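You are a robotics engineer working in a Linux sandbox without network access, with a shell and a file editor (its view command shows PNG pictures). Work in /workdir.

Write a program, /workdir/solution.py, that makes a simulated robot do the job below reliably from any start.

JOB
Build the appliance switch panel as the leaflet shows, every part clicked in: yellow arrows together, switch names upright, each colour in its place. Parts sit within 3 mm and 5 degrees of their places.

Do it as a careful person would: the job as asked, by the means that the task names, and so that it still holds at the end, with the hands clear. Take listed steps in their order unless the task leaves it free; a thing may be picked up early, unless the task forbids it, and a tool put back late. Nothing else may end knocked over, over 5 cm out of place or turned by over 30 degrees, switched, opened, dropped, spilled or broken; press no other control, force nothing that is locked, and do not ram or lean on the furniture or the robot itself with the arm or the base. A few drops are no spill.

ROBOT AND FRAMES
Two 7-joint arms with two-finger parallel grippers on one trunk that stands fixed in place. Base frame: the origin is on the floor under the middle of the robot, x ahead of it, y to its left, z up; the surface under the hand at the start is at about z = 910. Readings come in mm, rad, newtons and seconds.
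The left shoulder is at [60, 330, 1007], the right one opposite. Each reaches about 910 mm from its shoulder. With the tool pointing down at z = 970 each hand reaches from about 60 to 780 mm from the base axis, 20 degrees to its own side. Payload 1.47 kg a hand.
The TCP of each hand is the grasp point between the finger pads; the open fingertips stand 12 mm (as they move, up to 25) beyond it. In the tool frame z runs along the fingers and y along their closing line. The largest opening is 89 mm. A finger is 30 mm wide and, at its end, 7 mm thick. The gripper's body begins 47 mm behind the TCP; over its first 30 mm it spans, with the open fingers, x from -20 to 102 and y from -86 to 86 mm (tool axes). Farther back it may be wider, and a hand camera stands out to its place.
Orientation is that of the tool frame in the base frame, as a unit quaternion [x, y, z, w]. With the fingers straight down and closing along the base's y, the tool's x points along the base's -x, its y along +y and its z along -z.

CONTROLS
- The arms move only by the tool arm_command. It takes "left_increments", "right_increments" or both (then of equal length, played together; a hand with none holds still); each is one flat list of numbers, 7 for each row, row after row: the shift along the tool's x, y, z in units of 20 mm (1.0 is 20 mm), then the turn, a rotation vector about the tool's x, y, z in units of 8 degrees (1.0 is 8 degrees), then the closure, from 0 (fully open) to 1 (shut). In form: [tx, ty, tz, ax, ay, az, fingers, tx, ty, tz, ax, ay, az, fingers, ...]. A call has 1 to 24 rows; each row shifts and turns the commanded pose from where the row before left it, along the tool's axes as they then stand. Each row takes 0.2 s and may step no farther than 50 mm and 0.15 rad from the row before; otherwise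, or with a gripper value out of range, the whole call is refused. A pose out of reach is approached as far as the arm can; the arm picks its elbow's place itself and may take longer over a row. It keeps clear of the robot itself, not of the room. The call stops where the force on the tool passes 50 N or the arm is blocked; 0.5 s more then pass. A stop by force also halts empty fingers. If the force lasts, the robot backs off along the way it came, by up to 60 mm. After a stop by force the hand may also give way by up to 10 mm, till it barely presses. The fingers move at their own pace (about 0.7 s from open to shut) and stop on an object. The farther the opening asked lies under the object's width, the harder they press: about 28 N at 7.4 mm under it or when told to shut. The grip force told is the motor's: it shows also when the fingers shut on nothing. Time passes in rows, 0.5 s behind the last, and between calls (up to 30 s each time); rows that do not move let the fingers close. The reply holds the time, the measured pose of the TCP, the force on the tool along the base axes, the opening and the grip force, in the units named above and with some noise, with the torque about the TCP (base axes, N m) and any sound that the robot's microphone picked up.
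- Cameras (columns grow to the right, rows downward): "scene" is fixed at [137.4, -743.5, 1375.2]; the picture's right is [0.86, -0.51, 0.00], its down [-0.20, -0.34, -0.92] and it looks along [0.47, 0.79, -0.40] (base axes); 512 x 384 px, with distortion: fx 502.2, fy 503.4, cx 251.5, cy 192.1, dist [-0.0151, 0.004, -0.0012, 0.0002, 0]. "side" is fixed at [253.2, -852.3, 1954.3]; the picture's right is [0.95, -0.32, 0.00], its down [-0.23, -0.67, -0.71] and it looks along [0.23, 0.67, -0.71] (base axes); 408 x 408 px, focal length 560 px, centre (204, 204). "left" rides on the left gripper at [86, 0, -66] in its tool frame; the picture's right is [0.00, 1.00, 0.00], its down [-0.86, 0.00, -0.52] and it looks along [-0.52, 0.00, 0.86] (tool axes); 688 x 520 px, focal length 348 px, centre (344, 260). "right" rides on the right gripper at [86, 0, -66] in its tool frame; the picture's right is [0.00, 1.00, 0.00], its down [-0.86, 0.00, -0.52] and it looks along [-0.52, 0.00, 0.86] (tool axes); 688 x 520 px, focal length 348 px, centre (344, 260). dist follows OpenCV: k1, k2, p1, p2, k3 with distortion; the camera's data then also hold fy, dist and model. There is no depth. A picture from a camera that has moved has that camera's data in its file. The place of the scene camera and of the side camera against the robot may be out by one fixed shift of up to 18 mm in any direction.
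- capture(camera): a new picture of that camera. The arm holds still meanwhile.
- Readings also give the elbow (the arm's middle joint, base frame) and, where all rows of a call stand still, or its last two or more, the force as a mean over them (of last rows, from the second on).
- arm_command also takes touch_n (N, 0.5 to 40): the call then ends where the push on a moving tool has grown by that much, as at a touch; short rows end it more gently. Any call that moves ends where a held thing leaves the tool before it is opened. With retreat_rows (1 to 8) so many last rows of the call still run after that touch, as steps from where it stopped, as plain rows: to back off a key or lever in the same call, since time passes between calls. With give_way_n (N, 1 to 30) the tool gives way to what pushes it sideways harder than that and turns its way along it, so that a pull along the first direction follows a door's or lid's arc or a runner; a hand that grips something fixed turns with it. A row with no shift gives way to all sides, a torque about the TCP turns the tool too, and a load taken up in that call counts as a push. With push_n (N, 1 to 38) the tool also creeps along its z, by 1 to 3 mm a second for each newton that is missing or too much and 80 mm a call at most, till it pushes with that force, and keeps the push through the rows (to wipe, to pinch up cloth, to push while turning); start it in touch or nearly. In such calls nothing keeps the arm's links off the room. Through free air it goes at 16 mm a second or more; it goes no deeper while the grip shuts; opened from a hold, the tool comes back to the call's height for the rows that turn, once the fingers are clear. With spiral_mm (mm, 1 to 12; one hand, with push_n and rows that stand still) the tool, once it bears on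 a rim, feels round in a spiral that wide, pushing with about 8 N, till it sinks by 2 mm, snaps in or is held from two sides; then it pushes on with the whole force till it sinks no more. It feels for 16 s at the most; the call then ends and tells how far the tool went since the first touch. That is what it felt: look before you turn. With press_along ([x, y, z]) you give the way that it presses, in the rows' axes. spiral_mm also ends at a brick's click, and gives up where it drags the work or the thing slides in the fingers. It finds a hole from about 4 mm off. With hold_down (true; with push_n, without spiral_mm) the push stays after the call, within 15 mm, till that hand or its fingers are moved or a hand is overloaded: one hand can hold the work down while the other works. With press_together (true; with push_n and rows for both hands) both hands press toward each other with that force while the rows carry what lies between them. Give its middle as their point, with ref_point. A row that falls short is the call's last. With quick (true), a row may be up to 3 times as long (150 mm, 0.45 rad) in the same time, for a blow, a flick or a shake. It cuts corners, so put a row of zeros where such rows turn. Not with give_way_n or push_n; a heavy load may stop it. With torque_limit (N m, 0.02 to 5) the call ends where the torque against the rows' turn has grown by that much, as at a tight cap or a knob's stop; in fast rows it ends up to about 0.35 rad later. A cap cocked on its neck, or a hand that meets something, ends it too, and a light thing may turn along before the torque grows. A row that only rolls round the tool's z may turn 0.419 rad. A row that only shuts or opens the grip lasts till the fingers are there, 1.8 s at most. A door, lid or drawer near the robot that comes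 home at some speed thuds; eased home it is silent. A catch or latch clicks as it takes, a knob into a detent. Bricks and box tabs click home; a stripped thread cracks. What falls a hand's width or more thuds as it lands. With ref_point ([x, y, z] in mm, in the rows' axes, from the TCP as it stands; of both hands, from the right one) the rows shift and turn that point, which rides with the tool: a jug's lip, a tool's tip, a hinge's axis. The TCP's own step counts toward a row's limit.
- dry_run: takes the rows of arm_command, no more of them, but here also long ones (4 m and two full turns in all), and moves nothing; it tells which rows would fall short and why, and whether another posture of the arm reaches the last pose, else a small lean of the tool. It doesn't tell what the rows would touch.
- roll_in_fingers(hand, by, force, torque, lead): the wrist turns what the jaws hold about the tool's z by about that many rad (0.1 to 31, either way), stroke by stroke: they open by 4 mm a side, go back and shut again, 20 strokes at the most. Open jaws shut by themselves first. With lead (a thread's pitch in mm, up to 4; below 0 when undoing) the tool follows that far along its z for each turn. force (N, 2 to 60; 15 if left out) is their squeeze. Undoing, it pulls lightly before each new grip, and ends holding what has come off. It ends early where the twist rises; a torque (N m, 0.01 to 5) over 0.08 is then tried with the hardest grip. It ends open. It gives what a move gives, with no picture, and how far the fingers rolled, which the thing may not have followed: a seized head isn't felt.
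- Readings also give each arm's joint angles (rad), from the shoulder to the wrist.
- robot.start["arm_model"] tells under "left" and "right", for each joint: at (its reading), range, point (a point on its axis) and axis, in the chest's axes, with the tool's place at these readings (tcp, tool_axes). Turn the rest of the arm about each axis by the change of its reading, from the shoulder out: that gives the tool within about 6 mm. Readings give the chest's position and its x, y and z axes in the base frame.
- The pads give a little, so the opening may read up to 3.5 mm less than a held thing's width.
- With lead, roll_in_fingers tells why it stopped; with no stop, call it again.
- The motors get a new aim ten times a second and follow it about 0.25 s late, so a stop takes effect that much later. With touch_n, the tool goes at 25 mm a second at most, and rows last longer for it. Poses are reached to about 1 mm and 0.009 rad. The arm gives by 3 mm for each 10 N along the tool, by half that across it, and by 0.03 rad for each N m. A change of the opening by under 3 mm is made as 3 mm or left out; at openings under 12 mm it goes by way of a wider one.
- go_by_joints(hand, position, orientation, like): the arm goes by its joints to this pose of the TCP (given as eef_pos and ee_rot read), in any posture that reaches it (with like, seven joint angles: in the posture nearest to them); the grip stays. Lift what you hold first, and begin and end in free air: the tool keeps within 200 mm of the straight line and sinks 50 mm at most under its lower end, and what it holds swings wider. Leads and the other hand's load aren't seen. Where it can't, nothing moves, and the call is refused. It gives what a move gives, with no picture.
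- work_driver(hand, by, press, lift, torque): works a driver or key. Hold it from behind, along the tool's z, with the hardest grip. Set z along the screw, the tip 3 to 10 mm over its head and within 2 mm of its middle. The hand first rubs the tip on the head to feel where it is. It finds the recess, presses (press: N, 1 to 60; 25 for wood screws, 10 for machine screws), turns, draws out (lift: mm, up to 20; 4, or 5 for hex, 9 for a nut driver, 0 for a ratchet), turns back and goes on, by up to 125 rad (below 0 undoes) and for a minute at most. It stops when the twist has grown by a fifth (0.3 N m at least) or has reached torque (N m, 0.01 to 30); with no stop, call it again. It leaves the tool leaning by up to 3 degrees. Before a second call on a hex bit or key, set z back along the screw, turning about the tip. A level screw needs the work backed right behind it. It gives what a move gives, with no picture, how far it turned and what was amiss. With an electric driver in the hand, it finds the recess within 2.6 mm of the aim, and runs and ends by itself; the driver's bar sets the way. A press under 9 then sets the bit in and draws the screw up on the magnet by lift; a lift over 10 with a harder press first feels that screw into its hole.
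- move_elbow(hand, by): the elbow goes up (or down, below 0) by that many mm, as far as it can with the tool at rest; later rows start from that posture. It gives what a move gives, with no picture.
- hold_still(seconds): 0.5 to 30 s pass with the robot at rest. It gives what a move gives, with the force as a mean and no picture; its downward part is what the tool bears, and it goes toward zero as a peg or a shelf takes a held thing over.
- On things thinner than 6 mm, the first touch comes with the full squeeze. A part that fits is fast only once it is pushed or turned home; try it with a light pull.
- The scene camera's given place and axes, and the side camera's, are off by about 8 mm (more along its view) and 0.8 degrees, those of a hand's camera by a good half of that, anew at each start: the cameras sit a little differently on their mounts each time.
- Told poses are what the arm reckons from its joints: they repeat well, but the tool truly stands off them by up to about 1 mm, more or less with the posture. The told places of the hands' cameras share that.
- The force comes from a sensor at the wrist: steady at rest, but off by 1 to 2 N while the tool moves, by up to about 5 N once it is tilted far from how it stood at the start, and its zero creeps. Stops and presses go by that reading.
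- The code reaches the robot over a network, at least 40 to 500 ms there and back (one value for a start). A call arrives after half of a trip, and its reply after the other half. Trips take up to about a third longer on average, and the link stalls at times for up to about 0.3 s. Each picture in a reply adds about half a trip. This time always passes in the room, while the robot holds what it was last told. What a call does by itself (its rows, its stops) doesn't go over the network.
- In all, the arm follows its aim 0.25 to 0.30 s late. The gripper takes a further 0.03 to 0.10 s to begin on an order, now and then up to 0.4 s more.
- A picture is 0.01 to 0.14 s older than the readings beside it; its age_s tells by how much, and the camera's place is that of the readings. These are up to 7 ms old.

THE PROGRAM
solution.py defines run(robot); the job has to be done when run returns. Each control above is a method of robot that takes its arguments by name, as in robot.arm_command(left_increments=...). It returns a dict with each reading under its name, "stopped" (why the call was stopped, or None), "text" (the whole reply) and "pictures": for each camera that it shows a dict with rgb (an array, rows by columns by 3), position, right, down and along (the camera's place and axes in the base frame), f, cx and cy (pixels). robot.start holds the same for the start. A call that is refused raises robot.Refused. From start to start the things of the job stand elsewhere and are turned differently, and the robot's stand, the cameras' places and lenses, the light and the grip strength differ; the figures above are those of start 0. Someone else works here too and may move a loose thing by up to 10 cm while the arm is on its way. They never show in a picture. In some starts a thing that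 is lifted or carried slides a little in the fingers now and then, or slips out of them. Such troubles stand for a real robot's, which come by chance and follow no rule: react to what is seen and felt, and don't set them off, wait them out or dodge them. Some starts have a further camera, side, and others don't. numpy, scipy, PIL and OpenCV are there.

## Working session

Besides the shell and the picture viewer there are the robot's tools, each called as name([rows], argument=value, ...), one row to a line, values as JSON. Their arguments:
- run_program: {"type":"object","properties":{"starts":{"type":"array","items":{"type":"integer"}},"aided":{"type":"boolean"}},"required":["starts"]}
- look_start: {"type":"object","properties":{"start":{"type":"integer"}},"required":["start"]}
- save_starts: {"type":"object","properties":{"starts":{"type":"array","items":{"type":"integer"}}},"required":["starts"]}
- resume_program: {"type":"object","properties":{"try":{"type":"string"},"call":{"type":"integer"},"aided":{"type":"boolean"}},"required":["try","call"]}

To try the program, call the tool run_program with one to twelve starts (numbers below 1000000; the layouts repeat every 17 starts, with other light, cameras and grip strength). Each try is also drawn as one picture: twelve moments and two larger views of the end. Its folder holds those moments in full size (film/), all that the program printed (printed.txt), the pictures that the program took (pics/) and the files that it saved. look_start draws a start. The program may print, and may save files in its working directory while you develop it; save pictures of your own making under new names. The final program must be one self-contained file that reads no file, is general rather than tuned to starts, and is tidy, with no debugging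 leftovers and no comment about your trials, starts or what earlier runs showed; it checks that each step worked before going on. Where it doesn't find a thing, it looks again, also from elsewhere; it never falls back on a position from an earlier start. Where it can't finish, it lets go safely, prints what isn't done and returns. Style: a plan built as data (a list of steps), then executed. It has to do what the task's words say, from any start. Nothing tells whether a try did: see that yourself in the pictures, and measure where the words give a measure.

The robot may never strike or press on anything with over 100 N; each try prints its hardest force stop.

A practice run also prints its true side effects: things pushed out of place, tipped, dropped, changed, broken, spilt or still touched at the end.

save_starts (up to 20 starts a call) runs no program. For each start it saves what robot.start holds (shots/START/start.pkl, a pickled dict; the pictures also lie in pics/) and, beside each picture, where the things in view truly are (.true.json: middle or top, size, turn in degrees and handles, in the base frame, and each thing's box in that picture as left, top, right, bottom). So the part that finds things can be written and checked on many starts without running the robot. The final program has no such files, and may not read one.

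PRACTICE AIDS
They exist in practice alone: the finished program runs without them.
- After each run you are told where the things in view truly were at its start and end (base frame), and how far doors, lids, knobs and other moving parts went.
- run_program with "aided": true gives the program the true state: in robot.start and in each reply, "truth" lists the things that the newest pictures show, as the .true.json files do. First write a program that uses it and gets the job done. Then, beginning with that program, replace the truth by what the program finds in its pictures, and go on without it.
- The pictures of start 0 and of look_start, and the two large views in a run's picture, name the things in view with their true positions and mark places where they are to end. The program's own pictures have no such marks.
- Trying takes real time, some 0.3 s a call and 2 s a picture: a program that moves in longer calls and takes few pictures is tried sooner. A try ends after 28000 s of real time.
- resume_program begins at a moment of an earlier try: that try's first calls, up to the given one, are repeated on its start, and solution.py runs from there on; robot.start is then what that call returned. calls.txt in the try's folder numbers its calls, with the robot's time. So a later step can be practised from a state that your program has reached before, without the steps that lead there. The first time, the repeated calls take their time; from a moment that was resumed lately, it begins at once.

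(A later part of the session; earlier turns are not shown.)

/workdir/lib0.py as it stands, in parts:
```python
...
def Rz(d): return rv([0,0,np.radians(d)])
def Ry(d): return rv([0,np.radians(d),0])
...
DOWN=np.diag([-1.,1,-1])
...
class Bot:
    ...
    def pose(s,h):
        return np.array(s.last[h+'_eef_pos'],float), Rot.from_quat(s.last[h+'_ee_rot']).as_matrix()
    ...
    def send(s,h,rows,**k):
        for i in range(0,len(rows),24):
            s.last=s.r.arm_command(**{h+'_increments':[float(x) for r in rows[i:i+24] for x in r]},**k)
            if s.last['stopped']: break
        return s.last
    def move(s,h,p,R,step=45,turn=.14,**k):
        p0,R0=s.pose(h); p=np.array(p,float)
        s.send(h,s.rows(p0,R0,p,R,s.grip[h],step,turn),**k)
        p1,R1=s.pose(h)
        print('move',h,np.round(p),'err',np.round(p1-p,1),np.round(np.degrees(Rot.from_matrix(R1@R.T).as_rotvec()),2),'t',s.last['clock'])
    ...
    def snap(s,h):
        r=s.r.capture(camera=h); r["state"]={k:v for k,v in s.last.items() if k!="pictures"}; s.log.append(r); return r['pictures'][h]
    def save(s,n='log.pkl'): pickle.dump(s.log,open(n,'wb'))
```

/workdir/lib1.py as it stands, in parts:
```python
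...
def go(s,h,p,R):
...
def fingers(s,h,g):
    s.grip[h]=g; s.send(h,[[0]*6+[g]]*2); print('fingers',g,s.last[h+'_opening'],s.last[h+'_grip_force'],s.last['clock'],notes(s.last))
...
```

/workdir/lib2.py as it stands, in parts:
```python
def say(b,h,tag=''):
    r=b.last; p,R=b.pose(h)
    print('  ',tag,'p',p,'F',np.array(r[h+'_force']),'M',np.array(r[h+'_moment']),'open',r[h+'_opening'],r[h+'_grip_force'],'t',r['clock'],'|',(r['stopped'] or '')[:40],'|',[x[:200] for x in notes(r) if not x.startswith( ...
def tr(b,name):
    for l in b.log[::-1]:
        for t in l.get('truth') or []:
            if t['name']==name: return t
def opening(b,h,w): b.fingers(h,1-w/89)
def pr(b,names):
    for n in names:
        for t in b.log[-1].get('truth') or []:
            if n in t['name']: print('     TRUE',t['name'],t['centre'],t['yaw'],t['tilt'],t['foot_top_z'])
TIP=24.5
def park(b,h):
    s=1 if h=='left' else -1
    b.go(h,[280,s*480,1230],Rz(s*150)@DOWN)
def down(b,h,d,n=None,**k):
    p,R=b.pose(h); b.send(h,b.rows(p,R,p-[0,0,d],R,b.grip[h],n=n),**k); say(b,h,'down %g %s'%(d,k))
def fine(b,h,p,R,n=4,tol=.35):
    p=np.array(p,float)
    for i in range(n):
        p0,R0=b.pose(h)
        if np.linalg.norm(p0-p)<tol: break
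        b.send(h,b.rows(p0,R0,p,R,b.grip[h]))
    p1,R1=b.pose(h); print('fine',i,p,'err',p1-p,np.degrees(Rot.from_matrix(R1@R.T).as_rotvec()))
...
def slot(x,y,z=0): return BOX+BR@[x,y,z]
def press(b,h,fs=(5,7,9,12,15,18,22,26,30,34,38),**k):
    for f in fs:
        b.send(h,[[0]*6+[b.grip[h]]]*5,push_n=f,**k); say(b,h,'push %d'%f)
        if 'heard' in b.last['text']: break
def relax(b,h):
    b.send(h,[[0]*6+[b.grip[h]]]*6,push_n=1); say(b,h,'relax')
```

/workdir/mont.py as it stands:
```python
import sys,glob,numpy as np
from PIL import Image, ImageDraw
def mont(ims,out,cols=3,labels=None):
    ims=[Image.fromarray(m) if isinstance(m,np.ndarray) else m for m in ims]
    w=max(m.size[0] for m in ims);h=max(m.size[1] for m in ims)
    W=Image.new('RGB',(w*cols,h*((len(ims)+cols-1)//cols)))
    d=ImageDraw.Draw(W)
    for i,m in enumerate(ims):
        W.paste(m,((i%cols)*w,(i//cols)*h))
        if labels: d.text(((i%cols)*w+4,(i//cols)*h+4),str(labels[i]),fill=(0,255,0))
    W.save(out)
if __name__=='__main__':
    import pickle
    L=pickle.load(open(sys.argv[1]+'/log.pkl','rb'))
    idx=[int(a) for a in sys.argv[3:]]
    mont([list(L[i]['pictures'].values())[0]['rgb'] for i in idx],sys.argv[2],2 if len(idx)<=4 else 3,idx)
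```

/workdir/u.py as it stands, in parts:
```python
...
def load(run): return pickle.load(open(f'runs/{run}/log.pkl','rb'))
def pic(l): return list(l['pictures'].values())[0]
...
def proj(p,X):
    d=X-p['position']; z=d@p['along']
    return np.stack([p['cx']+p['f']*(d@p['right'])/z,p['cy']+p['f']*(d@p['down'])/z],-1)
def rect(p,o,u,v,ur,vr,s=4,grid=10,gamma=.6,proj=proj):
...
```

View /workdir/v/a.png

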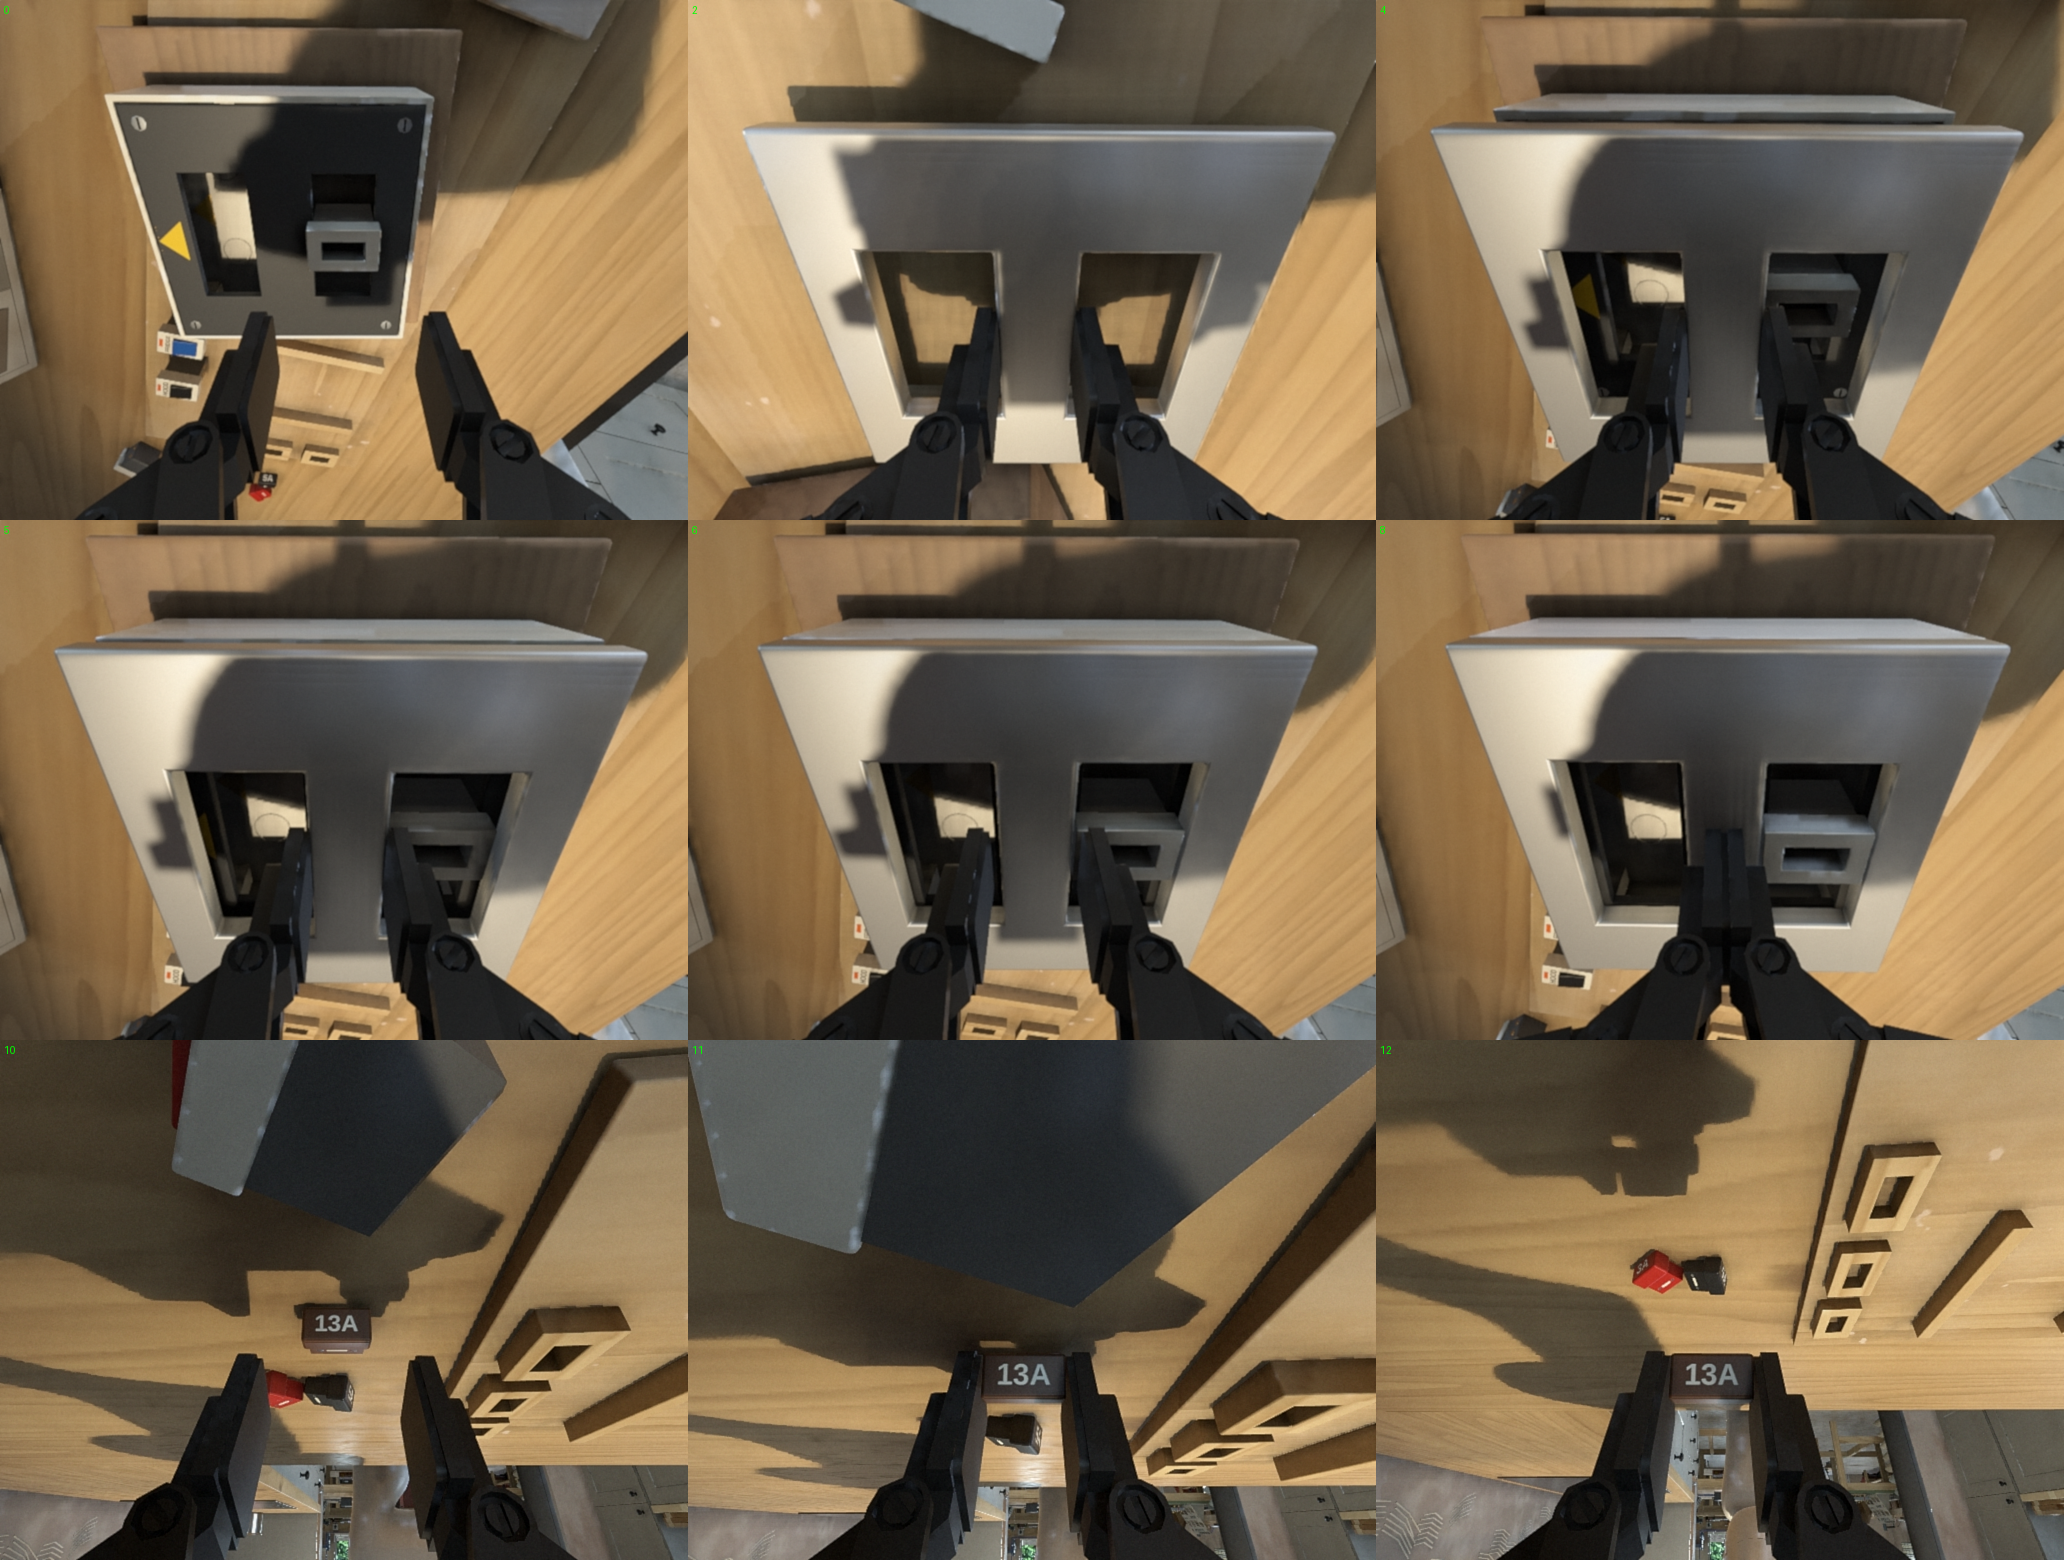

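```bash
cd /workdir; tail -4 runs/015_start8/calls.txt
cat > e5.py <<'EOF'
def run(robot):
    b=Bot(robot); h='left'; b.grip[h]=1
    P=Rz(-1)@Ry(81); top=np.array([590,391,917.])+P[:,2]*12.5
    p=np.array([601.6,391.1,940.3]); R=Ry(25)@Rz(179)@DOWN
    Rg=P.T@R; pg=P.T@(p-top)
    b.move(h,[450,350,1080],R)
    P2=Rz(210); t2=np.array([340,200,935.]); R=P2@Rg; p=t2+P2@pg
    b.go(h,p+[0,0,100],R); b.move(h,p+[0,0,8],R); b.snap(h); pr(b,['brown'])
    down(b,h,12,n=12,touch_n=2.5); b.snap(h); pr(b,['brown'])
    opening(b,h,44); b.snap(h); pr(b,['brown'])
    p,R=b.pose(h); b.move(h,p-R[:,2]*40+[0,0,20],R); b.snap(h); pr(b,['brown']); b.move(h,p+[0,0,120]-R[:,2]*40,R)
    t=tr(b,'brown fuse carrier'); c=np.array(t['centre']); 
    R=Rz(t['yaw'])@DOWN
    b.go(h,c+[0,0,130],R); p=np.array([c[0],c[1],935-8+TIP]); b.move(h,p+[0,0,30],R); b.snap(h); fine(b,h,p,R); b.fingers(h,1); b.snap(h); pr(b,['brown'])
    b.move(h,p+[0,0,150],R); b.snap(h)
    R=Rz(110)@DOWN; z=11+11-8+TIP
    def rel(): print('      rel',BR.T@(b.pose(h)[0]-slot(0,-33,z)),BR.T@b.last[h+'_force'])
    b.go(h,slot(-60,-60,z+50),R); b.move(h,slot(0,-33,z+20),R); b.snap(h); pr(b,['brown'])
    for x,y in ((0,0),(1,0),(2,0),(3,0),(-1,0),(-2,0),(-3,0),(0,1),(0,2),(0,3),(0,-1),(0,-2),(0,-3)):
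        fine(b,h,slot(x,-33+y,z+17),R); rel()
        b.send(h,[[0]*6+[1]]*6,push_n=3); rel()
        b.move(h,slot(x,-33+y,z+22),R)
    fine(b,h,slot(0,-33,z+17),R); b.send(h,[[0]*6+[1]]*2,push_n=4,spiral_mm=4); say(b,h); rel()
    press(b,h); rel(); relax(b,h); opening(b,h,40); b.move(h,slot(0,-33,90),R); b.snap(h); pr(b,['brown'])
    b.save()
EOF
cat lib0.py kin_.py lib1.py lib2.py e5.py > solution.py
```

```text
108 146.9 s arm_command
109 147.2 s capture
110 148.8 s arm_command
111 149.0 s capture
```

resume_program(try="runs/015_start8", call=110, aided=true)

```text
start 8: the program ran to its end; ended at 297 s after 118 calls; force stops 0; side effects: none; picture: runs/016_start8/film.png
truly, at the start (base frame, mm): back box block middle [598.0, -30.0, 961.0], turned -70.0 degrees; grid frame middle [520.0, 178.0, 935.0], turned -86.0 degrees; red switch module middle [688.0, 391.0, 922.0], turned -120.0 degrees; blue switch module middle [654.0, 126.0, 939.0], turned -86.0 degrees; black switch module middle [650.0, 186.0, 939.0], turned -86.0 degrees; fuse module middle [674.0, -178.0, 937.0], turned -86.0 degrees; fuse module middle [737.0, -220.0, 928.0], turned 4.0 degrees; fuse module middle [565.0, -355.0, 931.0], turned -106.0 degrees; face plate middle [548.0, -246.0, 938.0], turned -86.0 degrees; brown fuse carrier middle [590.0, 391.0, 917.0], turned 179.0 degrees; black fuse carrier middle [517.0, 397.0, 917.0], turned 100.0 degrees; red fuse carrier middle [520.0, 428.0, 917.0], turned -134.0 degrees; switch parts board middle [574.0, -29.0, 921.0], turned -86.0 degrees
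truly, at the end (base frame, mm): back box block middle [599.0, -30.0, 961.0], turned -70.0 degrees; grid frame middle [599.0, -30.0, 1002.0], turned -70.0 degrees; red switch module middle [688.0, 391.0, 922.0], turned -120.0 degrees; blue switch module middle [654.0, 126.0, 939.0], turned -86.0 degrees; black switch module middle [650.0, 186.0, 939.0], turned -86.0 degrees; fuse module middle [568.0, -41.0, 997.0], turned -70.0 degrees; fuse module middle [738.0, -220.0, 928.0], turned 4.0 degrees; fuse module middle [566.0, -355.0, 931.0], turned -106.0 degrees; face plate middle [599.0, -30.0, 1009.0], turned -70.0 degrees; brown fuse carrier middle [567.0, -41.0, 1014.0], turned 110.0 degrees; black fuse carrier middle [517.0, 397.0, 917.0], turned 100.0 degrees; red fuse carrier middle [520.0, 428.0, 917.0], turned -134.0 degrees; switch parts board middle [574.0, -29.0, 921.0], turned -86.0 degrees; switch leaflet middle [909.0, 49.0, 1043.0], turned -87.0 degrees
.19 0.  ]
      rel [-0.21 -0.02 12.8 ] [-0.06  1.3   2.8 ]
move left [ 566.  -42. 1064.] err [-0.4 -0.3 -2.4] [ 0.   0.  -0.3] t 253.6
fine 3 [ 565.11  -41.97 1059.5 ] err [ 0.29 -0.13  0.8 ] [ 0.36  0.31 -0.3 ]
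      rel [ 0.22 -1.77 17.8 ] [ 0.32  0.31 -0.1 ]
      rel [ 0.13 -1.74 13.9 ] [-0.06  0.13  2.8 ]
move left [ 565.  -42. 1064.] err [-0.5 -0.2 -2.5] [-0.16 -0.03  0.2 ] t 260.4
fine 2 [ 564.17  -42.31 1059.5 ] err [-0.07  0.31  0.1 ] [-0.07 -0.09 -0.21]
      rel [-0.32 -2.96 17.1 ] [-0.16 -0.15  0.1 ]
      rel [ 0.03 -2.87 13.9 ] [0.03 0.09 3.7 ]
move left [ 564.  -42. 1064.] err [ 0.1  0.1 -3.4] [ 0.2   0.28 -0.21] t 265.2
fine 3 [ 566.99  -41.29 1059.5 ] err [ 0.21 -0.41 -0.7 ] [0.07 0.09 0.36]
    p [ 567.1  -41.2 1042.4] F [-0.1  0.3  1. ] M [-0.02 -0.01  0.  ] open 25.9 28.3 t 272.8 | stopped in row 2 (left hand): it sank an | ['the left tool went since the first touch: [0.1, 0.0, -12.4]']
      rel [-0.04  0.13 -0.1 ] [-0.32  0.01  1.  ]
   push 5 p [ 567.2  -41.3 1042.4] F [-0.2  0.3  4.1] M [0.   0.03 0.  ] open 25.9 27.7 t 274.6 |  | []
   push 7 p [ 567.2  -41.3 1042.4] F [-0.3  0.6  6.7] M [0.02 0.1  0.  ] open 25.9 27.6 t 276.5 |  | []
   push 9 p [ 567.2  -41.3 1042.4] F [-0.7  0.8  9.2] M [0.05 0.16 0.  ] open 25.9 27.9 t 278.2 |  | []
   push 12 p [ 567.2  -41.4 1042.4] F [-1.2  1.2 11.4] M [ 0.07  0.19 -0.01] open 25.9 28.0 t 280.0 |  | []
   push 15 p [ 567.2  -41.4 1042.4] F [-1.8  1.6 15.2] M [ 0.11  0.25 -0.02] open 25.9 27.9 t 281.7 |  | []
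   push 18 p [ 567.3  -41.4 1042.4] F [-2.1  2.  17.9] M [ 0.14  0.29 -0.02] open 25.9 28.0 t 283.5 |  | []
   push 22 p [ 567.3  -41.4 1042.3] F [-3.1  2.8 21.8] M [ 0.12  0.26 -0.02] open 25.9 27.9 t 285.2 |  | []
   push 26 p [ 567.2  -41.4 1042.2] F [-4.4  3.8 26.4] M [ 0.13  0.25 -0.02] open 25.9 27.8 t 286.9 |  | []
   push 30 p [ 567.2  -41.4 1042.1] F [-5.6  4.8 29.7] M [ 0.15  0.28 -0.03] open 25.9 27.8 t 288.7 |  | []
   push 34 p [ 567.5  -41.3 1041.7] F [-7.2  6.  34.1] M [ 0.13  0.22 -0.04] open 25.9 27.7 t 290.5 |  | []
   push 38 p [ 567.5  -41.6 1040.7] F [-6.3  4.  37.5] M [0.12 0.28 0.  ] open 25.9 27.9 t 292.2 |  | []
      rel [ 0.47  0.37 -1.8 ] [-5.91 -4.55 37.5 ]
   relax p [ 567.4  -41.4 1041.1] F [ 1.2 -1.1  2.4] M [-0.02 -0.05 -0.01] open 25.9 27.9 t 294.2 |  | []
fingers 0.550561797752809 40.0 0.0 295.6 []
move left [ 567.  -41. 1094.] err [ 0.6  0.9 -0.6] [ 0.07  0.09 -0.21] t 296.8
     TRUE brown fuse carrier [567.0, -41.0, 1014.0] 110.0 0 [1001.0, 1026.0]
```

```bash
cd /workdir; cat runs/016*/printed.txt | cut -c1-170 | grep -v '^move' | grep -v '^fine' | head -52; python3 mont.py runs/016_start8 v/a.png 1 3 4 5 7 8
```

```text
go left [ 359.  210. 1038.] d 478 err [ 0.5 -0.3  0.6] [0.12 0.03 0.06] dq [ 0.03 -0.01 -0.03 -0.    0.01  0.   -0.  ] q [-0.98  0.18  1.06  1.89  0.41  1.97 -2.49] dt 4.
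     TRUE brown fuse carrier [340.0, 199.0, 930.0] 30.0 1 [917.0, 942.0]
   down 12 {'touch_n': 2.5} p [357.9 210.4 937.8] F [ 0.2 -0.3 -0.2] M [ 0.01  0.04 -0.04] open 25.9 28.0 t 159.1 | stopped in row 10 (left hand): the force | []
     TRUE brown fuse carrier [339.0, 199.0, 923.0] 30.0 1 [910.0, 935.0]
fingers 0.5056179775280899 44.2 0.1 161.0 []
     TRUE brown fuse carrier [340.0, 199.0, 923.0] 30.0 0 [910.0, 935.0]
     TRUE brown fuse carrier [340.0, 199.0, 923.0] 30.0 0 [910.0, 935.0]
go left [ 340.  199. 1053.] d 375 err [0.5 0.2 0. ] [-0.08 -0.14  0.02] dq [-0. -0.  0.  0. -0. -0.  0.] q [ 0.7  -0.6  -0.19  2.32 -0.11  1.41 -2.06] dt 2.7 None
fingers 1 25.9 28.1 173.6 []
     TRUE brown fuse carrier [340.0, 198.0, 923.0] 30.0 0 [910.0, 935.0]
go left [ 521.    6. 1092.] d 590 err [ 0.5 -0.5  0.6] [-0.09  0.07  0.11] dq [ 0.01  0.   -0.01 -0.01  0.    0.01  0.  ] q [ 0.29  0.35  0.43  1.26 -0.14  1.56 -0.52] dt
     TRUE brown fuse carrier [566.0, -41.0, 1034.0] 110.0 0 [1021.0, 1046.0]
      rel [ 0.18 -1.01 17.  ] [ 0.09 -0.03 -0.2 ]
      rel [ 0.57 -0.52 13.  ] [0.05 0.73 3.  ]
      rel [ 0.78  0.36 17.3 ] [ 0.32 -0.01  0.2 ]
      rel [ 0.96 -0.02 12.9 ] [-1.41 -0.66  2.5 ]
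      rel [ 1.23  0.41 17.7 ] [0.14 0.38 0.1 ]
      rel [ 1.25  0.19 13.3 ] [-2.13 -1.46  4.4 ]
      rel [ 2.82 -0.48 16.5 ] [ 0.03  0.09 -0.1 ]
      rel [ 3.01 -0.24 14.2 ] [0.32 0.31 3.1 ]
      rel [-1.25  0.04 17.2 ] [ 0.19 -0.07  0.1 ]
      rel [-1.02  0.38 10.2 ] [ 0.33  0.62 -0.4 ]
      rel [-1.61 -0.36 17.4 ] [0.29 0.21 0.  ]
      rel [-1.32 -0.15 12.6 ] [0.17 0.47 2.8 ]
      rel [-3.26 -0.51 16.  ] [-0.13 -0.06 -0.1 ]
      rel [-2.68 -0.08 13.9 ] [0.21 0.56 3.6 ]
      rel [ 0.36  0.94 17.3 ] [-0.09  0.03  0.  ]
      rel [-0.48  1.57  8.2 ] [ 0.07  0.19 -0.3 ]
      rel [-0.22  1.69 15.7 ] [-0.03  0.22  0.1 ]
      rel [-0.45  1.35  9.4 ] [ 0.28 -0.1   0.3 ]
      rel [-0.05  3.33 17.  ] [0.26 0.44 0.2 ]
      rel [ 0.1   3.17 14.  ] [-0.32 -0.31  3.5 ]
      rel [ 0.2  -1.23 16.7 ] [0.07 0.19 0.  ]
      rel [-0.21 -0.02 12.8 ] [-0.06  1.3   2.8 ]
      rel [ 0.22 -1.77 17.8 ] [ 0.32  0.31 -0.1 ]
      rel [ 0.13 -1.74 13.9 ] [-0.06  0.13  2.8 ]
      rel [-0.32 -2.96 17.1 ] [-0.16 -0.15  0.1 ]
      rel [ 0.03 -2.87 13.9 ] [0.03 0.09 3.7 ]
    p [ 567.1  -41.2 1042.4] F [-0.1  0.3  1. ] M [-0.02 -0.01  0.  ] open 25.9 28.3 t 272.8 | stopped in row 2 (left hand): it sank an | ['the left tool went since the f
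      rel [-0.04  0.13 -0.1 ] [-0.32  0.01  1.  ]
   push 5 p [ 567.2  -41.3 1042.4] F [-0.2  0.3  4.1] M [0.   0.03 0.  ] open 25.9 27.7 t 274.6 |  | []
   push 7 p [ 567.2  -41.3 1042.4] F [-0.3  0.6  6.7] M [0.02 0.1  0.  ] open 25.9 27.6 t 276.5 |  | []
   push 9 p [ 567.2  -41.3 1042.4] F [-0.7  0.8  9.2] M [0.05 0.16 0.  ] open 25.9 27.9 t 278.2 |  | []
   push 12 p [ 567.2  -41.4 1042.4] F [-1.2  1.2 11.4] M [ 0.07  0.19 -0.01] open 25.9 28.0 t 280.0 |  | []
   push 15 p [ 567.2  -41.4 1042.4] F [-1.8  1.6 15.2] M [ 0.11  0.25 -0.02] open 25.9 27.9 t 281.7 |  | []
   push 18 p [ 567.3  -41.4 1042.4] F [-2.1  2.  17.9] M [ 0.14  0.29 -0.02] open 25.9 28.0 t 283.5 |  | []
   push 22 p [ 567.3  -41.4 1042.3] F [-3.1  2.8 21.8] M [ 0.12  0.26 -0.02] open 25.9 27.9 t 285.2 |  | []
   push 26 p [ 567.2  -41.4 1042.2] F [-4.4  3.8 26.4] M [ 0.13  0.25 -0.02] open 25.9 27.8 t 286.9 |  | []
   push 30 p [ 567.2  -41.4 1042.1] F [-5.6  4.8 29.7] M [ 0.15  0.28 -0.03] open 25.9 27.8 t 288.7 |  | []
   push 34 p [ 567.5  -41.3 1041.7] F [-7.2  6.  34.1] M [ 0.13  0.22 -0.04] open 25.9 27.7 t 290.5 |  | []
   push 38 p [ 567.5  -41.6 1040.7] F [-6.3  4.  37.5] M [0.12 0.28 0.  ] open 25.9 27.9 t 292.2 |  | []
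      rel [ 0.47  0.37 -1.8 ] [-5.91 -4.55 37.5 ]
```

View /workdir/v/a.png

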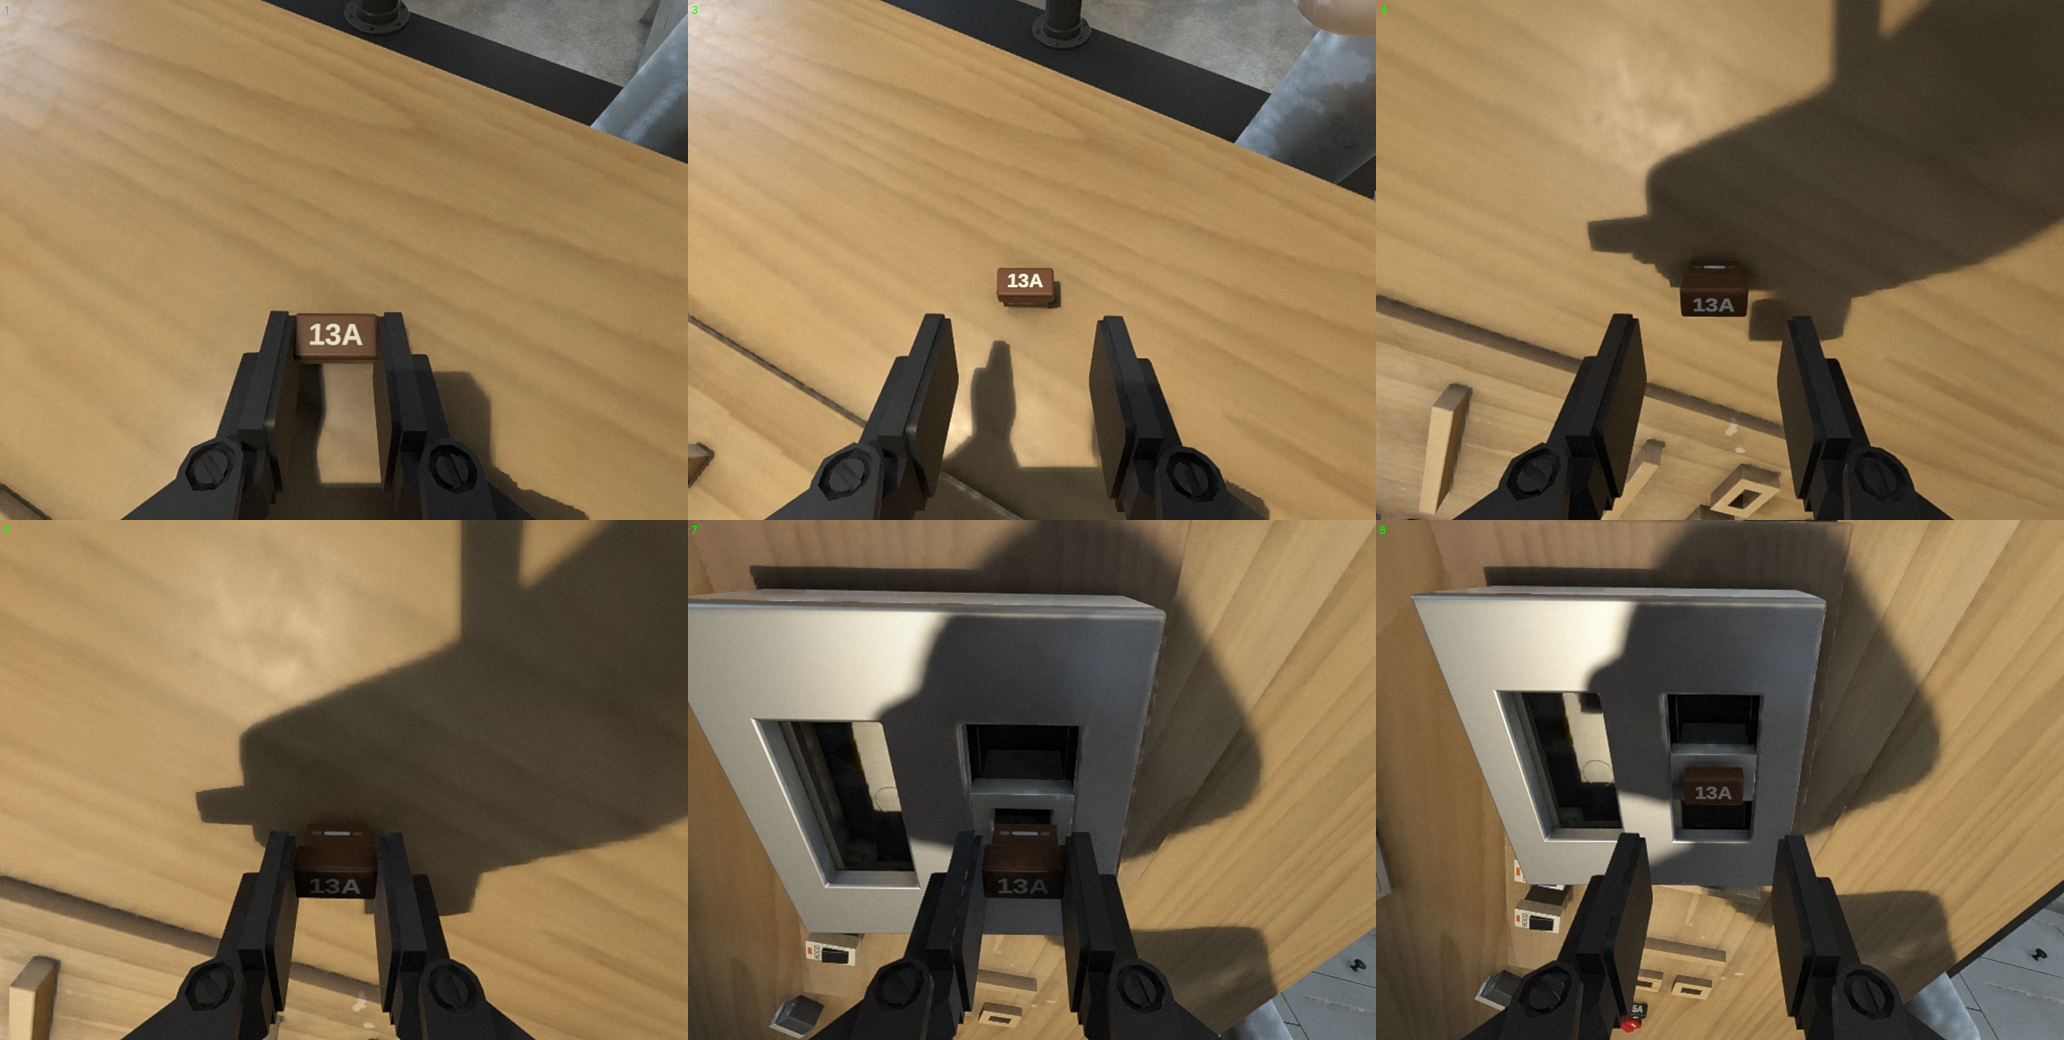

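```bash
cd /workdir; grep -n "heard\|sank" runs/016*/printed.txt; cat > z1.py <<'EOF'
from u import *
import glob
ims=[]
for s in range(17,34):
    L=load(('008' if s<26 else '009')+'_start%d'%s)
    best=None
    for l in L:
        for t in l.get('truth') or []:
            if 'leaflet' in t['name']: best=t
    c=np.array(best['centre']); a=np.radians(best['yaw']); u=np.array([np.cos(a),np.sin(a),0]); f=np.array([-np.sin(a),np.cos(a),0]); v=-(f*np.sin(np.radians(26))+np.array([0,0,np.cos(np.radians(26))]))
    print(s%17,best['centre'],best['size'],best['yaw'],best['tilt'],best['foot_top_z'])
    P=c+u*155+v*70
    def q(i):
        p=pic(L[i]); uv=proj(p,P); d=(P-p['position'])@p['along']
        return (d>0)*min(uv[0]-50,640-uv[0],uv[1]-40,330-uv[1],60)-d/20
    i=max(range(2,22),key=q)
    ims.append(rect(pic(L[i]),c,u,v,(85,225),(0,160),s=2,grid=0,gamma=.8))
mont(ims,'v/a.png',6,list(range(17)))
EOF
python3 z1.py
```

```text
74:    p [ 567.1  -41.2 1042.4] F [-0.1  0.3  1. ] M [-0.02 -0.01  0.  ] open 25.9 28.3 t 272.8 | stopped in row 2 (left hand): it sank an | ['the left tool went since the first touch: [0.1, 0.0, -12.4]']
0 [863.0, 129.0, 1043.0] [420.0, 193.0, 265.0] -85.0 0 [910.0, 1175.0]
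1 [961.0, -45.0, 1043.0] [420.0, 193.0, 265.0] -87.0 0 [910.0, 1175.0]
2 [897.0, -101.0, 1043.0] [420.0, 193.0, 265.0] -93.0 0 [910.0, 1175.0]
3 [897.0, 88.0, 1043.0] [420.0, 193.0, 265.0] -84.0 0 [910.0, 1175.0]
4 [873.0, 136.0, 1043.0] [420.0, 193.0, 265.0] -83.0 0 [910.0, 1175.0]
5 [903.0, -69.0, 1043.0] [420.0, 193.0, 265.0] -86.0 0 [910.0, 1175.0]
6 [915.0, 81.0, 1043.0] [420.0, 193.0, 265.0] -86.0 0 [910.0, 1175.0]
7 [895.0, -106.0, 1043.0] [420.0, 193.0, 265.0] -99.0 0 [910.0, 1175.0]
8 [909.0, 49.0, 1043.0] [420.0, 193.0, 265.0] -87.0 0 [910.0, 1175.0]
9 [891.0, -117.0, 1043.0] [420.0, 193.0, 265.0] -96.0 0 [910.0, 1175.0]
10 [864.0, -68.0, 1043.0] [420.0, 193.0, 265.0] -90.0 0 [910.0, 1175.0]
11 [891.0, -15.0, 1043.0] [420.0, 193.0, 265.0] -90.0 0 [910.0, 1175.0]
12 [905.0, 37.0, 1043.0] [420.0, 193.0, 265.0] -100.0 0 [910.0, 1175.0]
13 [901.0, 147.0, 1043.0] [420.0, 193.0, 265.0] -87.0 0 [910.0, 1175.0]
14 [901.0, -17.0, 1043.0] [420.0, 193.0, 265.0] -93.0 0 [910.0, 1175.0]
15 [861.0, -82.0, 1043.0] [420.0, 193.0, 265.0] -91.0 0 [910.0, 1175.0]
16 [907.0, -9.0, 1043.0] [420.0, 193.0, 265.0] -99.0 0 [910.0, 1175.0]
```

View /workdir/v/a.png

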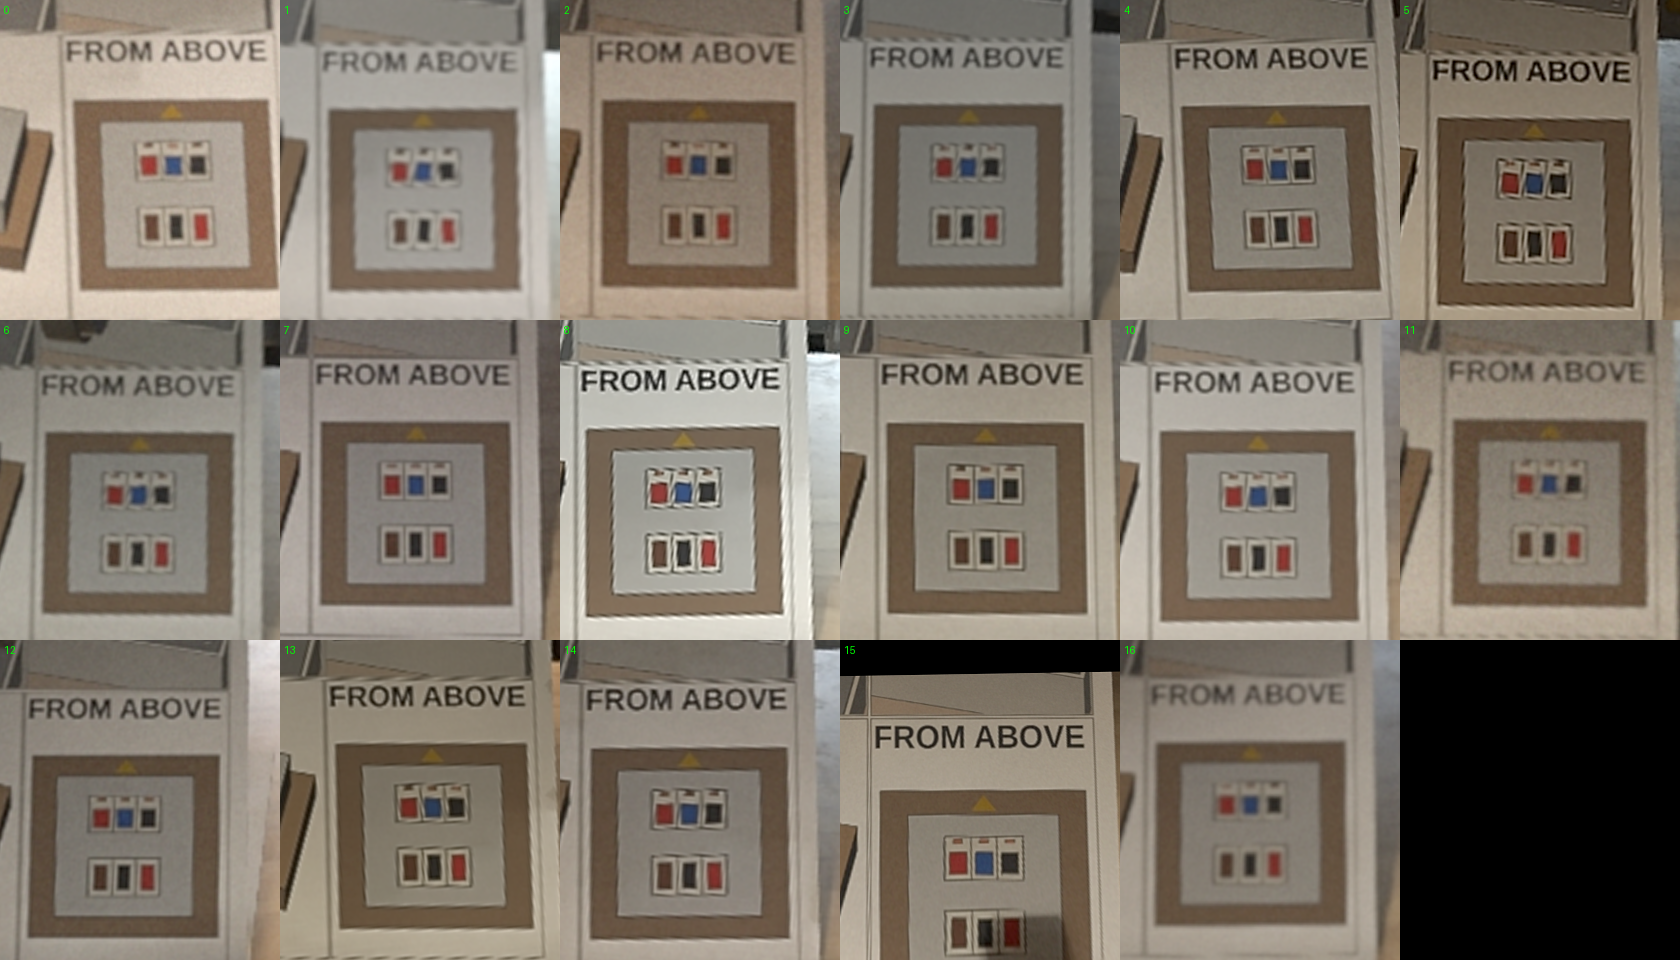

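```bash
cd /workdir; 
cat > e6.py <<'EOF'
def run(robot):
    b=Bot(robot); h='right'; b.grip[h]=1
    R=Rz(-70+180)@DOWN
    z=10.5-8+TIP
    def rel(): print('      rel',BR.T@(b.pose(h)[0]-slot(0,-33,z)),BR.T@b.last[h+'_force'])
    fine(b,h,slot(-23,-33+.4,z+30),R)
    b.send(h,[[0]*6+[1]]*7,push_n=4); say(b,h,'push'); rel()
    p,R=b.pose(h); b.move(h,p+BR@[-4.5,0,0],R,step=1); rel()
    press(b,h,(4,12,16,20,24,30,38)); rel(); relax(b,h); opening(b,h,50)
    b.move(h,slot(0,-33,100),R); b.snap(h); pr(b,['box']); park(b,h)
    h='left'; opening(b,h,44)
    P=Rz(-1)@Ry(81); top=np.array([590,391,917.])+P[:,2]*12.5
    R=Ry(25)@Rz(179)@DOWN
    corner=np.array([top[0]+3,top[1],911.5]); p=corner-R@[15,0,TIP]
    b.go(h,p+[-60,0,120],R); b.move(h,p-R[:,2]*30,R); fine(b,h,p,R); b.fingers(h,1)
    p,R=b.pose(h); Rg=P.T@R; pg=P.T@(p-top)
    b.move(h,p+[0,0,100],R); b.move(h,[450,350,1080],R)
    P2=Rz(210); t2=np.array([340,200,935.]); R=P2@Rg; p=t2+P2@pg
    b.go(h,p+[0,0,100],R); b.move(h,p+[0,0,8],R)
    down(b,h,12,n=12,touch_n=2.5)
    opening(b,h,44); 
    p,R=b.pose(h); b.move(h,p-R[:,2]*40+[0,0,20],R); b.snap(h); b.move(h,p+[0,0,120]-R[:,2]*40,R)
    t=tr(b,'brown fuse carrier'); c=np.array(t['centre']); 
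    R=Rz(t['yaw'])@DOWN
    b.go(h,c+[0,0,130],R); p=np.array([c[0],c[1],935-8+TIP]); b.move(h,p+[0,0,30],R); fine(b,h,p,R); b.fingers(h,1)
    b.move(h,p+[0,0,150],R)
    z=11+11-8+TIP
    for yaw in (110,290):
        R=Rz(yaw)@DOWN
        b.go(h,slot(-80,-80,z+70),R); b.move(h,slot(-25.5,-33,z+30),R); fine(b,h,slot(-25.5,-33,z+17),R); b.snap(h); pr(b,['brown'])
        b.send(h,[[0]*6+[1]]*2,push_n=4,spiral_mm=4); say(b,h); rel()
        press(b,h,(5,9,12,15,20,25,30)); rel(); relax(b,h); b.snap(h); pr(b,['brown'])
        down(b,h,-8,n=8); down(b,h,-12,n=8,touch_n=6)
        if b.last['stopped']: break
        b.move(h,slot(-25.5,-33,z+30),R); b.move(h,slot(-80,-80,z+70),R)
    b.save()
EOF
cat lib0.py kin_.py lib1.py lib2.py e6.py > solution.py
```

```text
(no output)
```

resume_program(try="runs/011_start8", call=42, aided=true)

```text
start 8: the program ran to its end; ended at 204 s after 81 calls; force stops 0; side effects: grid fuse brown is still touched; picture: runs/017_start8/film.png
truly, at the start (base frame, mm): back box block middle [598.0, -30.0, 961.0], turned -70.0 degrees; grid frame middle [520.0, 178.0, 935.0], turned -86.0 degrees; red switch module middle [688.0, 391.0, 922.0], turned -120.0 degrees; blue switch module middle [654.0, 126.0, 939.0], turned -86.0 degrees; black switch module middle [650.0, 186.0, 939.0], turned -86.0 degrees; fuse module middle [674.0, -178.0, 937.0], turned -86.0 degrees; fuse module middle [737.0, -220.0, 928.0], turned 4.0 degrees; fuse module middle [565.0, -355.0, 931.0], turned -106.0 degrees; face plate middle [548.0, -246.0, 938.0], turned -86.0 degrees; brown fuse carrier middle [590.0, 391.0, 917.0], turned 179.0 degrees; black fuse carrier middle [517.0, 397.0, 917.0], turned 100.0 degrees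; red fuse carrier middle [520.0, 428.0, 917.0], turned -134.0 degrees; switch parts board middle [574.0, -29.0, 921.0], turned -86.0 degrees
truly, at the end (base frame, mm): back box block middle [520.0, -6.0, 961.0], turned 109.0 degrees; grid frame middle [520.0, -6.0, 1002.0], turned 109.0 degrees; red switch module middle [688.0, 391.0, 922.0], turned -120.0 degrees; blue switch module middle [654.0, 126.0, 939.0], turned -86.0 degrees; black switch module middle [650.0, 186.0, 939.0], turned -86.0 degrees; fuse module middle [560.0, -18.0, 997.0], turned 109.0 degrees; fuse module middle [738.0, -220.0, 928.0], turned 4.0 degrees; fuse module middle [565.0, -355.0, 931.0], turned -106.0 degrees; face plate middle [548.0, -246.0, 938.0], turned -86.0 degrees; brown fuse carrier middle [496.0, 17.0, 1084.0], turned -69.0 degrees; black fuse carrier middle [517.0, 397.0, 917.0], turned 100.0 degrees; red fuse carrier middle [520.0, 428.0, 917.0], turned -134.0 degrees; switch parts board middle [574.0, -29.0, 921.0], turned -86.0 degrees; switch leaflet middle [909.0, 49.0, 1043.0], turned -87.0 degrees
  TRUE brown fuse carrier [559.0, -16.0, 1014.0] 110.0 0 [1001.0, 1026.0]
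   down -8 {} p [ 558.   -15.8 1047. ] F [  0.1  -0.3 -10.7] M [0.03 0.05 0.01] open 25.9 28.4 t 151.0 |  | []
   down -12 {'touch_n': 6} p [ 558.3  -15.7 1058.7] F [  0.6   0.  -11.4] M [0.07 0.08 0.04] open 25.9 28.0 t 153.3 |  | []
move left [ 558.  -17. 1072.] err [-0.6  0.5  1.7] [-0.08  0.48 -0.05] t 154.3
move left [ 495.   18. 1112.] err [-0.1 -0.1  0.3] [-0.29 -0.22 -0.05] t 155.6
go left [ 495.   18. 1112.] d 579 err [ 0.2 -0.2 -0.5] [ 0.29  0.22 -0.21] dq [-0.01  0.01  0.01 -0.01 -0.    0.01  0.  ] q [ 0.62  0.23 -0.    1.34 -0.    1.57  2.54] dt 4.4 None
move left [ 558.  -17. 1072.] err [0.2 0.2 0.7] [-0.03  0.16  0.36] t 161.4
fine 3 [ 558.27  -17.32 1059.5 ] err [ 0.43 -0.58 -1.1 ] [ 0.23  0.12 -0.21]
     TRUE brown fuse carrier [559.0, -19.0, 1028.0] -70.0 6 [1015.0, 1042.0]
    p [ 562.3  -18.2 1053.7] F [ 3.6 -1.   1.3] M [-0.09 -0.09  0.05] open 25.9 27.9 t 181.3 | stopped in row 2 (left hand): it sank an | ['the left tool went since the first touch: [3.7, -0.4, -4.7]']
      rel [-23.3    3.49  11.2 ] [2.17 3.04 1.3 ]
   push 5 p [ 562.2  -18.2 1053.7] F [ 2.5 -0.8  4.7] M [-0.05 -0.04  0.05] open 25.9 27.4 t 183.1 |  | []
   push 9 p [ 562.   -18.1 1053.5] F [ 2.3 -0.7  8. ] M [-0.02  0.    0.05] open 25.9 27.3 t 184.8 |  | []
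   push 12 p [ 561.5  -18.1 1052.3] F [ 1.2  0.  11.4] M [-0.04 -0.02  0.07] open 25.9 27.9 t 186.6 |  | []
   push 15 p [ 561.1  -18.1 1050.2] F [ 3.3 -1.9 14.2] M [-0.04 -0.04  0.2 ] open 25.9 28.3 t 188.3 |  | []
   push 20 p [ 561.2  -18.  1049.6] F [ 2.1 -1.  19.2] M [0.01 0.04 0.19] open 25.9 28.0 t 190.1 |  | []
   push 25 p [ 561.5  -17.9 1047.7] F [ 1.  -0.2 24.5] M [0.07 0.06 0.2 ] open 25.9 28.2 t 191.9 |  | []
   push 30 p [ 561.2  -17.7 1047. ] F [ 0.4  0.2 28.8] M [0.1  0.1  0.15] open 25.9 28.0 t 193.7 |  | []
      rel [-24.14   2.63   4.5 ] [-0.05  0.44 28.8 ]
   relax p [ 562.   -18.3 1046.9] F [ 2.6 -1.4  1. ] M [-0.04 -0.17  0.05] open 25.9 27.8 t 195.6 |  | []
     TRUE brown fuse carrier [561.0, -18.0, 1018.0] -72.0 3 [1005.0, 1031.0]
   down -8 {} p [ 560.5  -17.9 1055.5] F [ 0.4 -0.1 -0.1] M [0.   0.06 0.01] open 25.9 27.9 t 198.3 |  | []
   down -12 {'touch_n': 6} p [ 559.6  -17.1 1066.8] F [-0.1 -0.1  0.1] M [ 0.02 -0.02  0.  ] open 25.9 27.4 t 200.7 |  | []
move left [ 558.  -17. 1072.] err [ 0.4 -1.  -0.4] [ 0.13  0.19 -0.05] t 202.4
move left [ 495.   18. 1112.] err [-0.1  0.6  0.8] [ 0.07  0.09 -0.05] t 203.8
```

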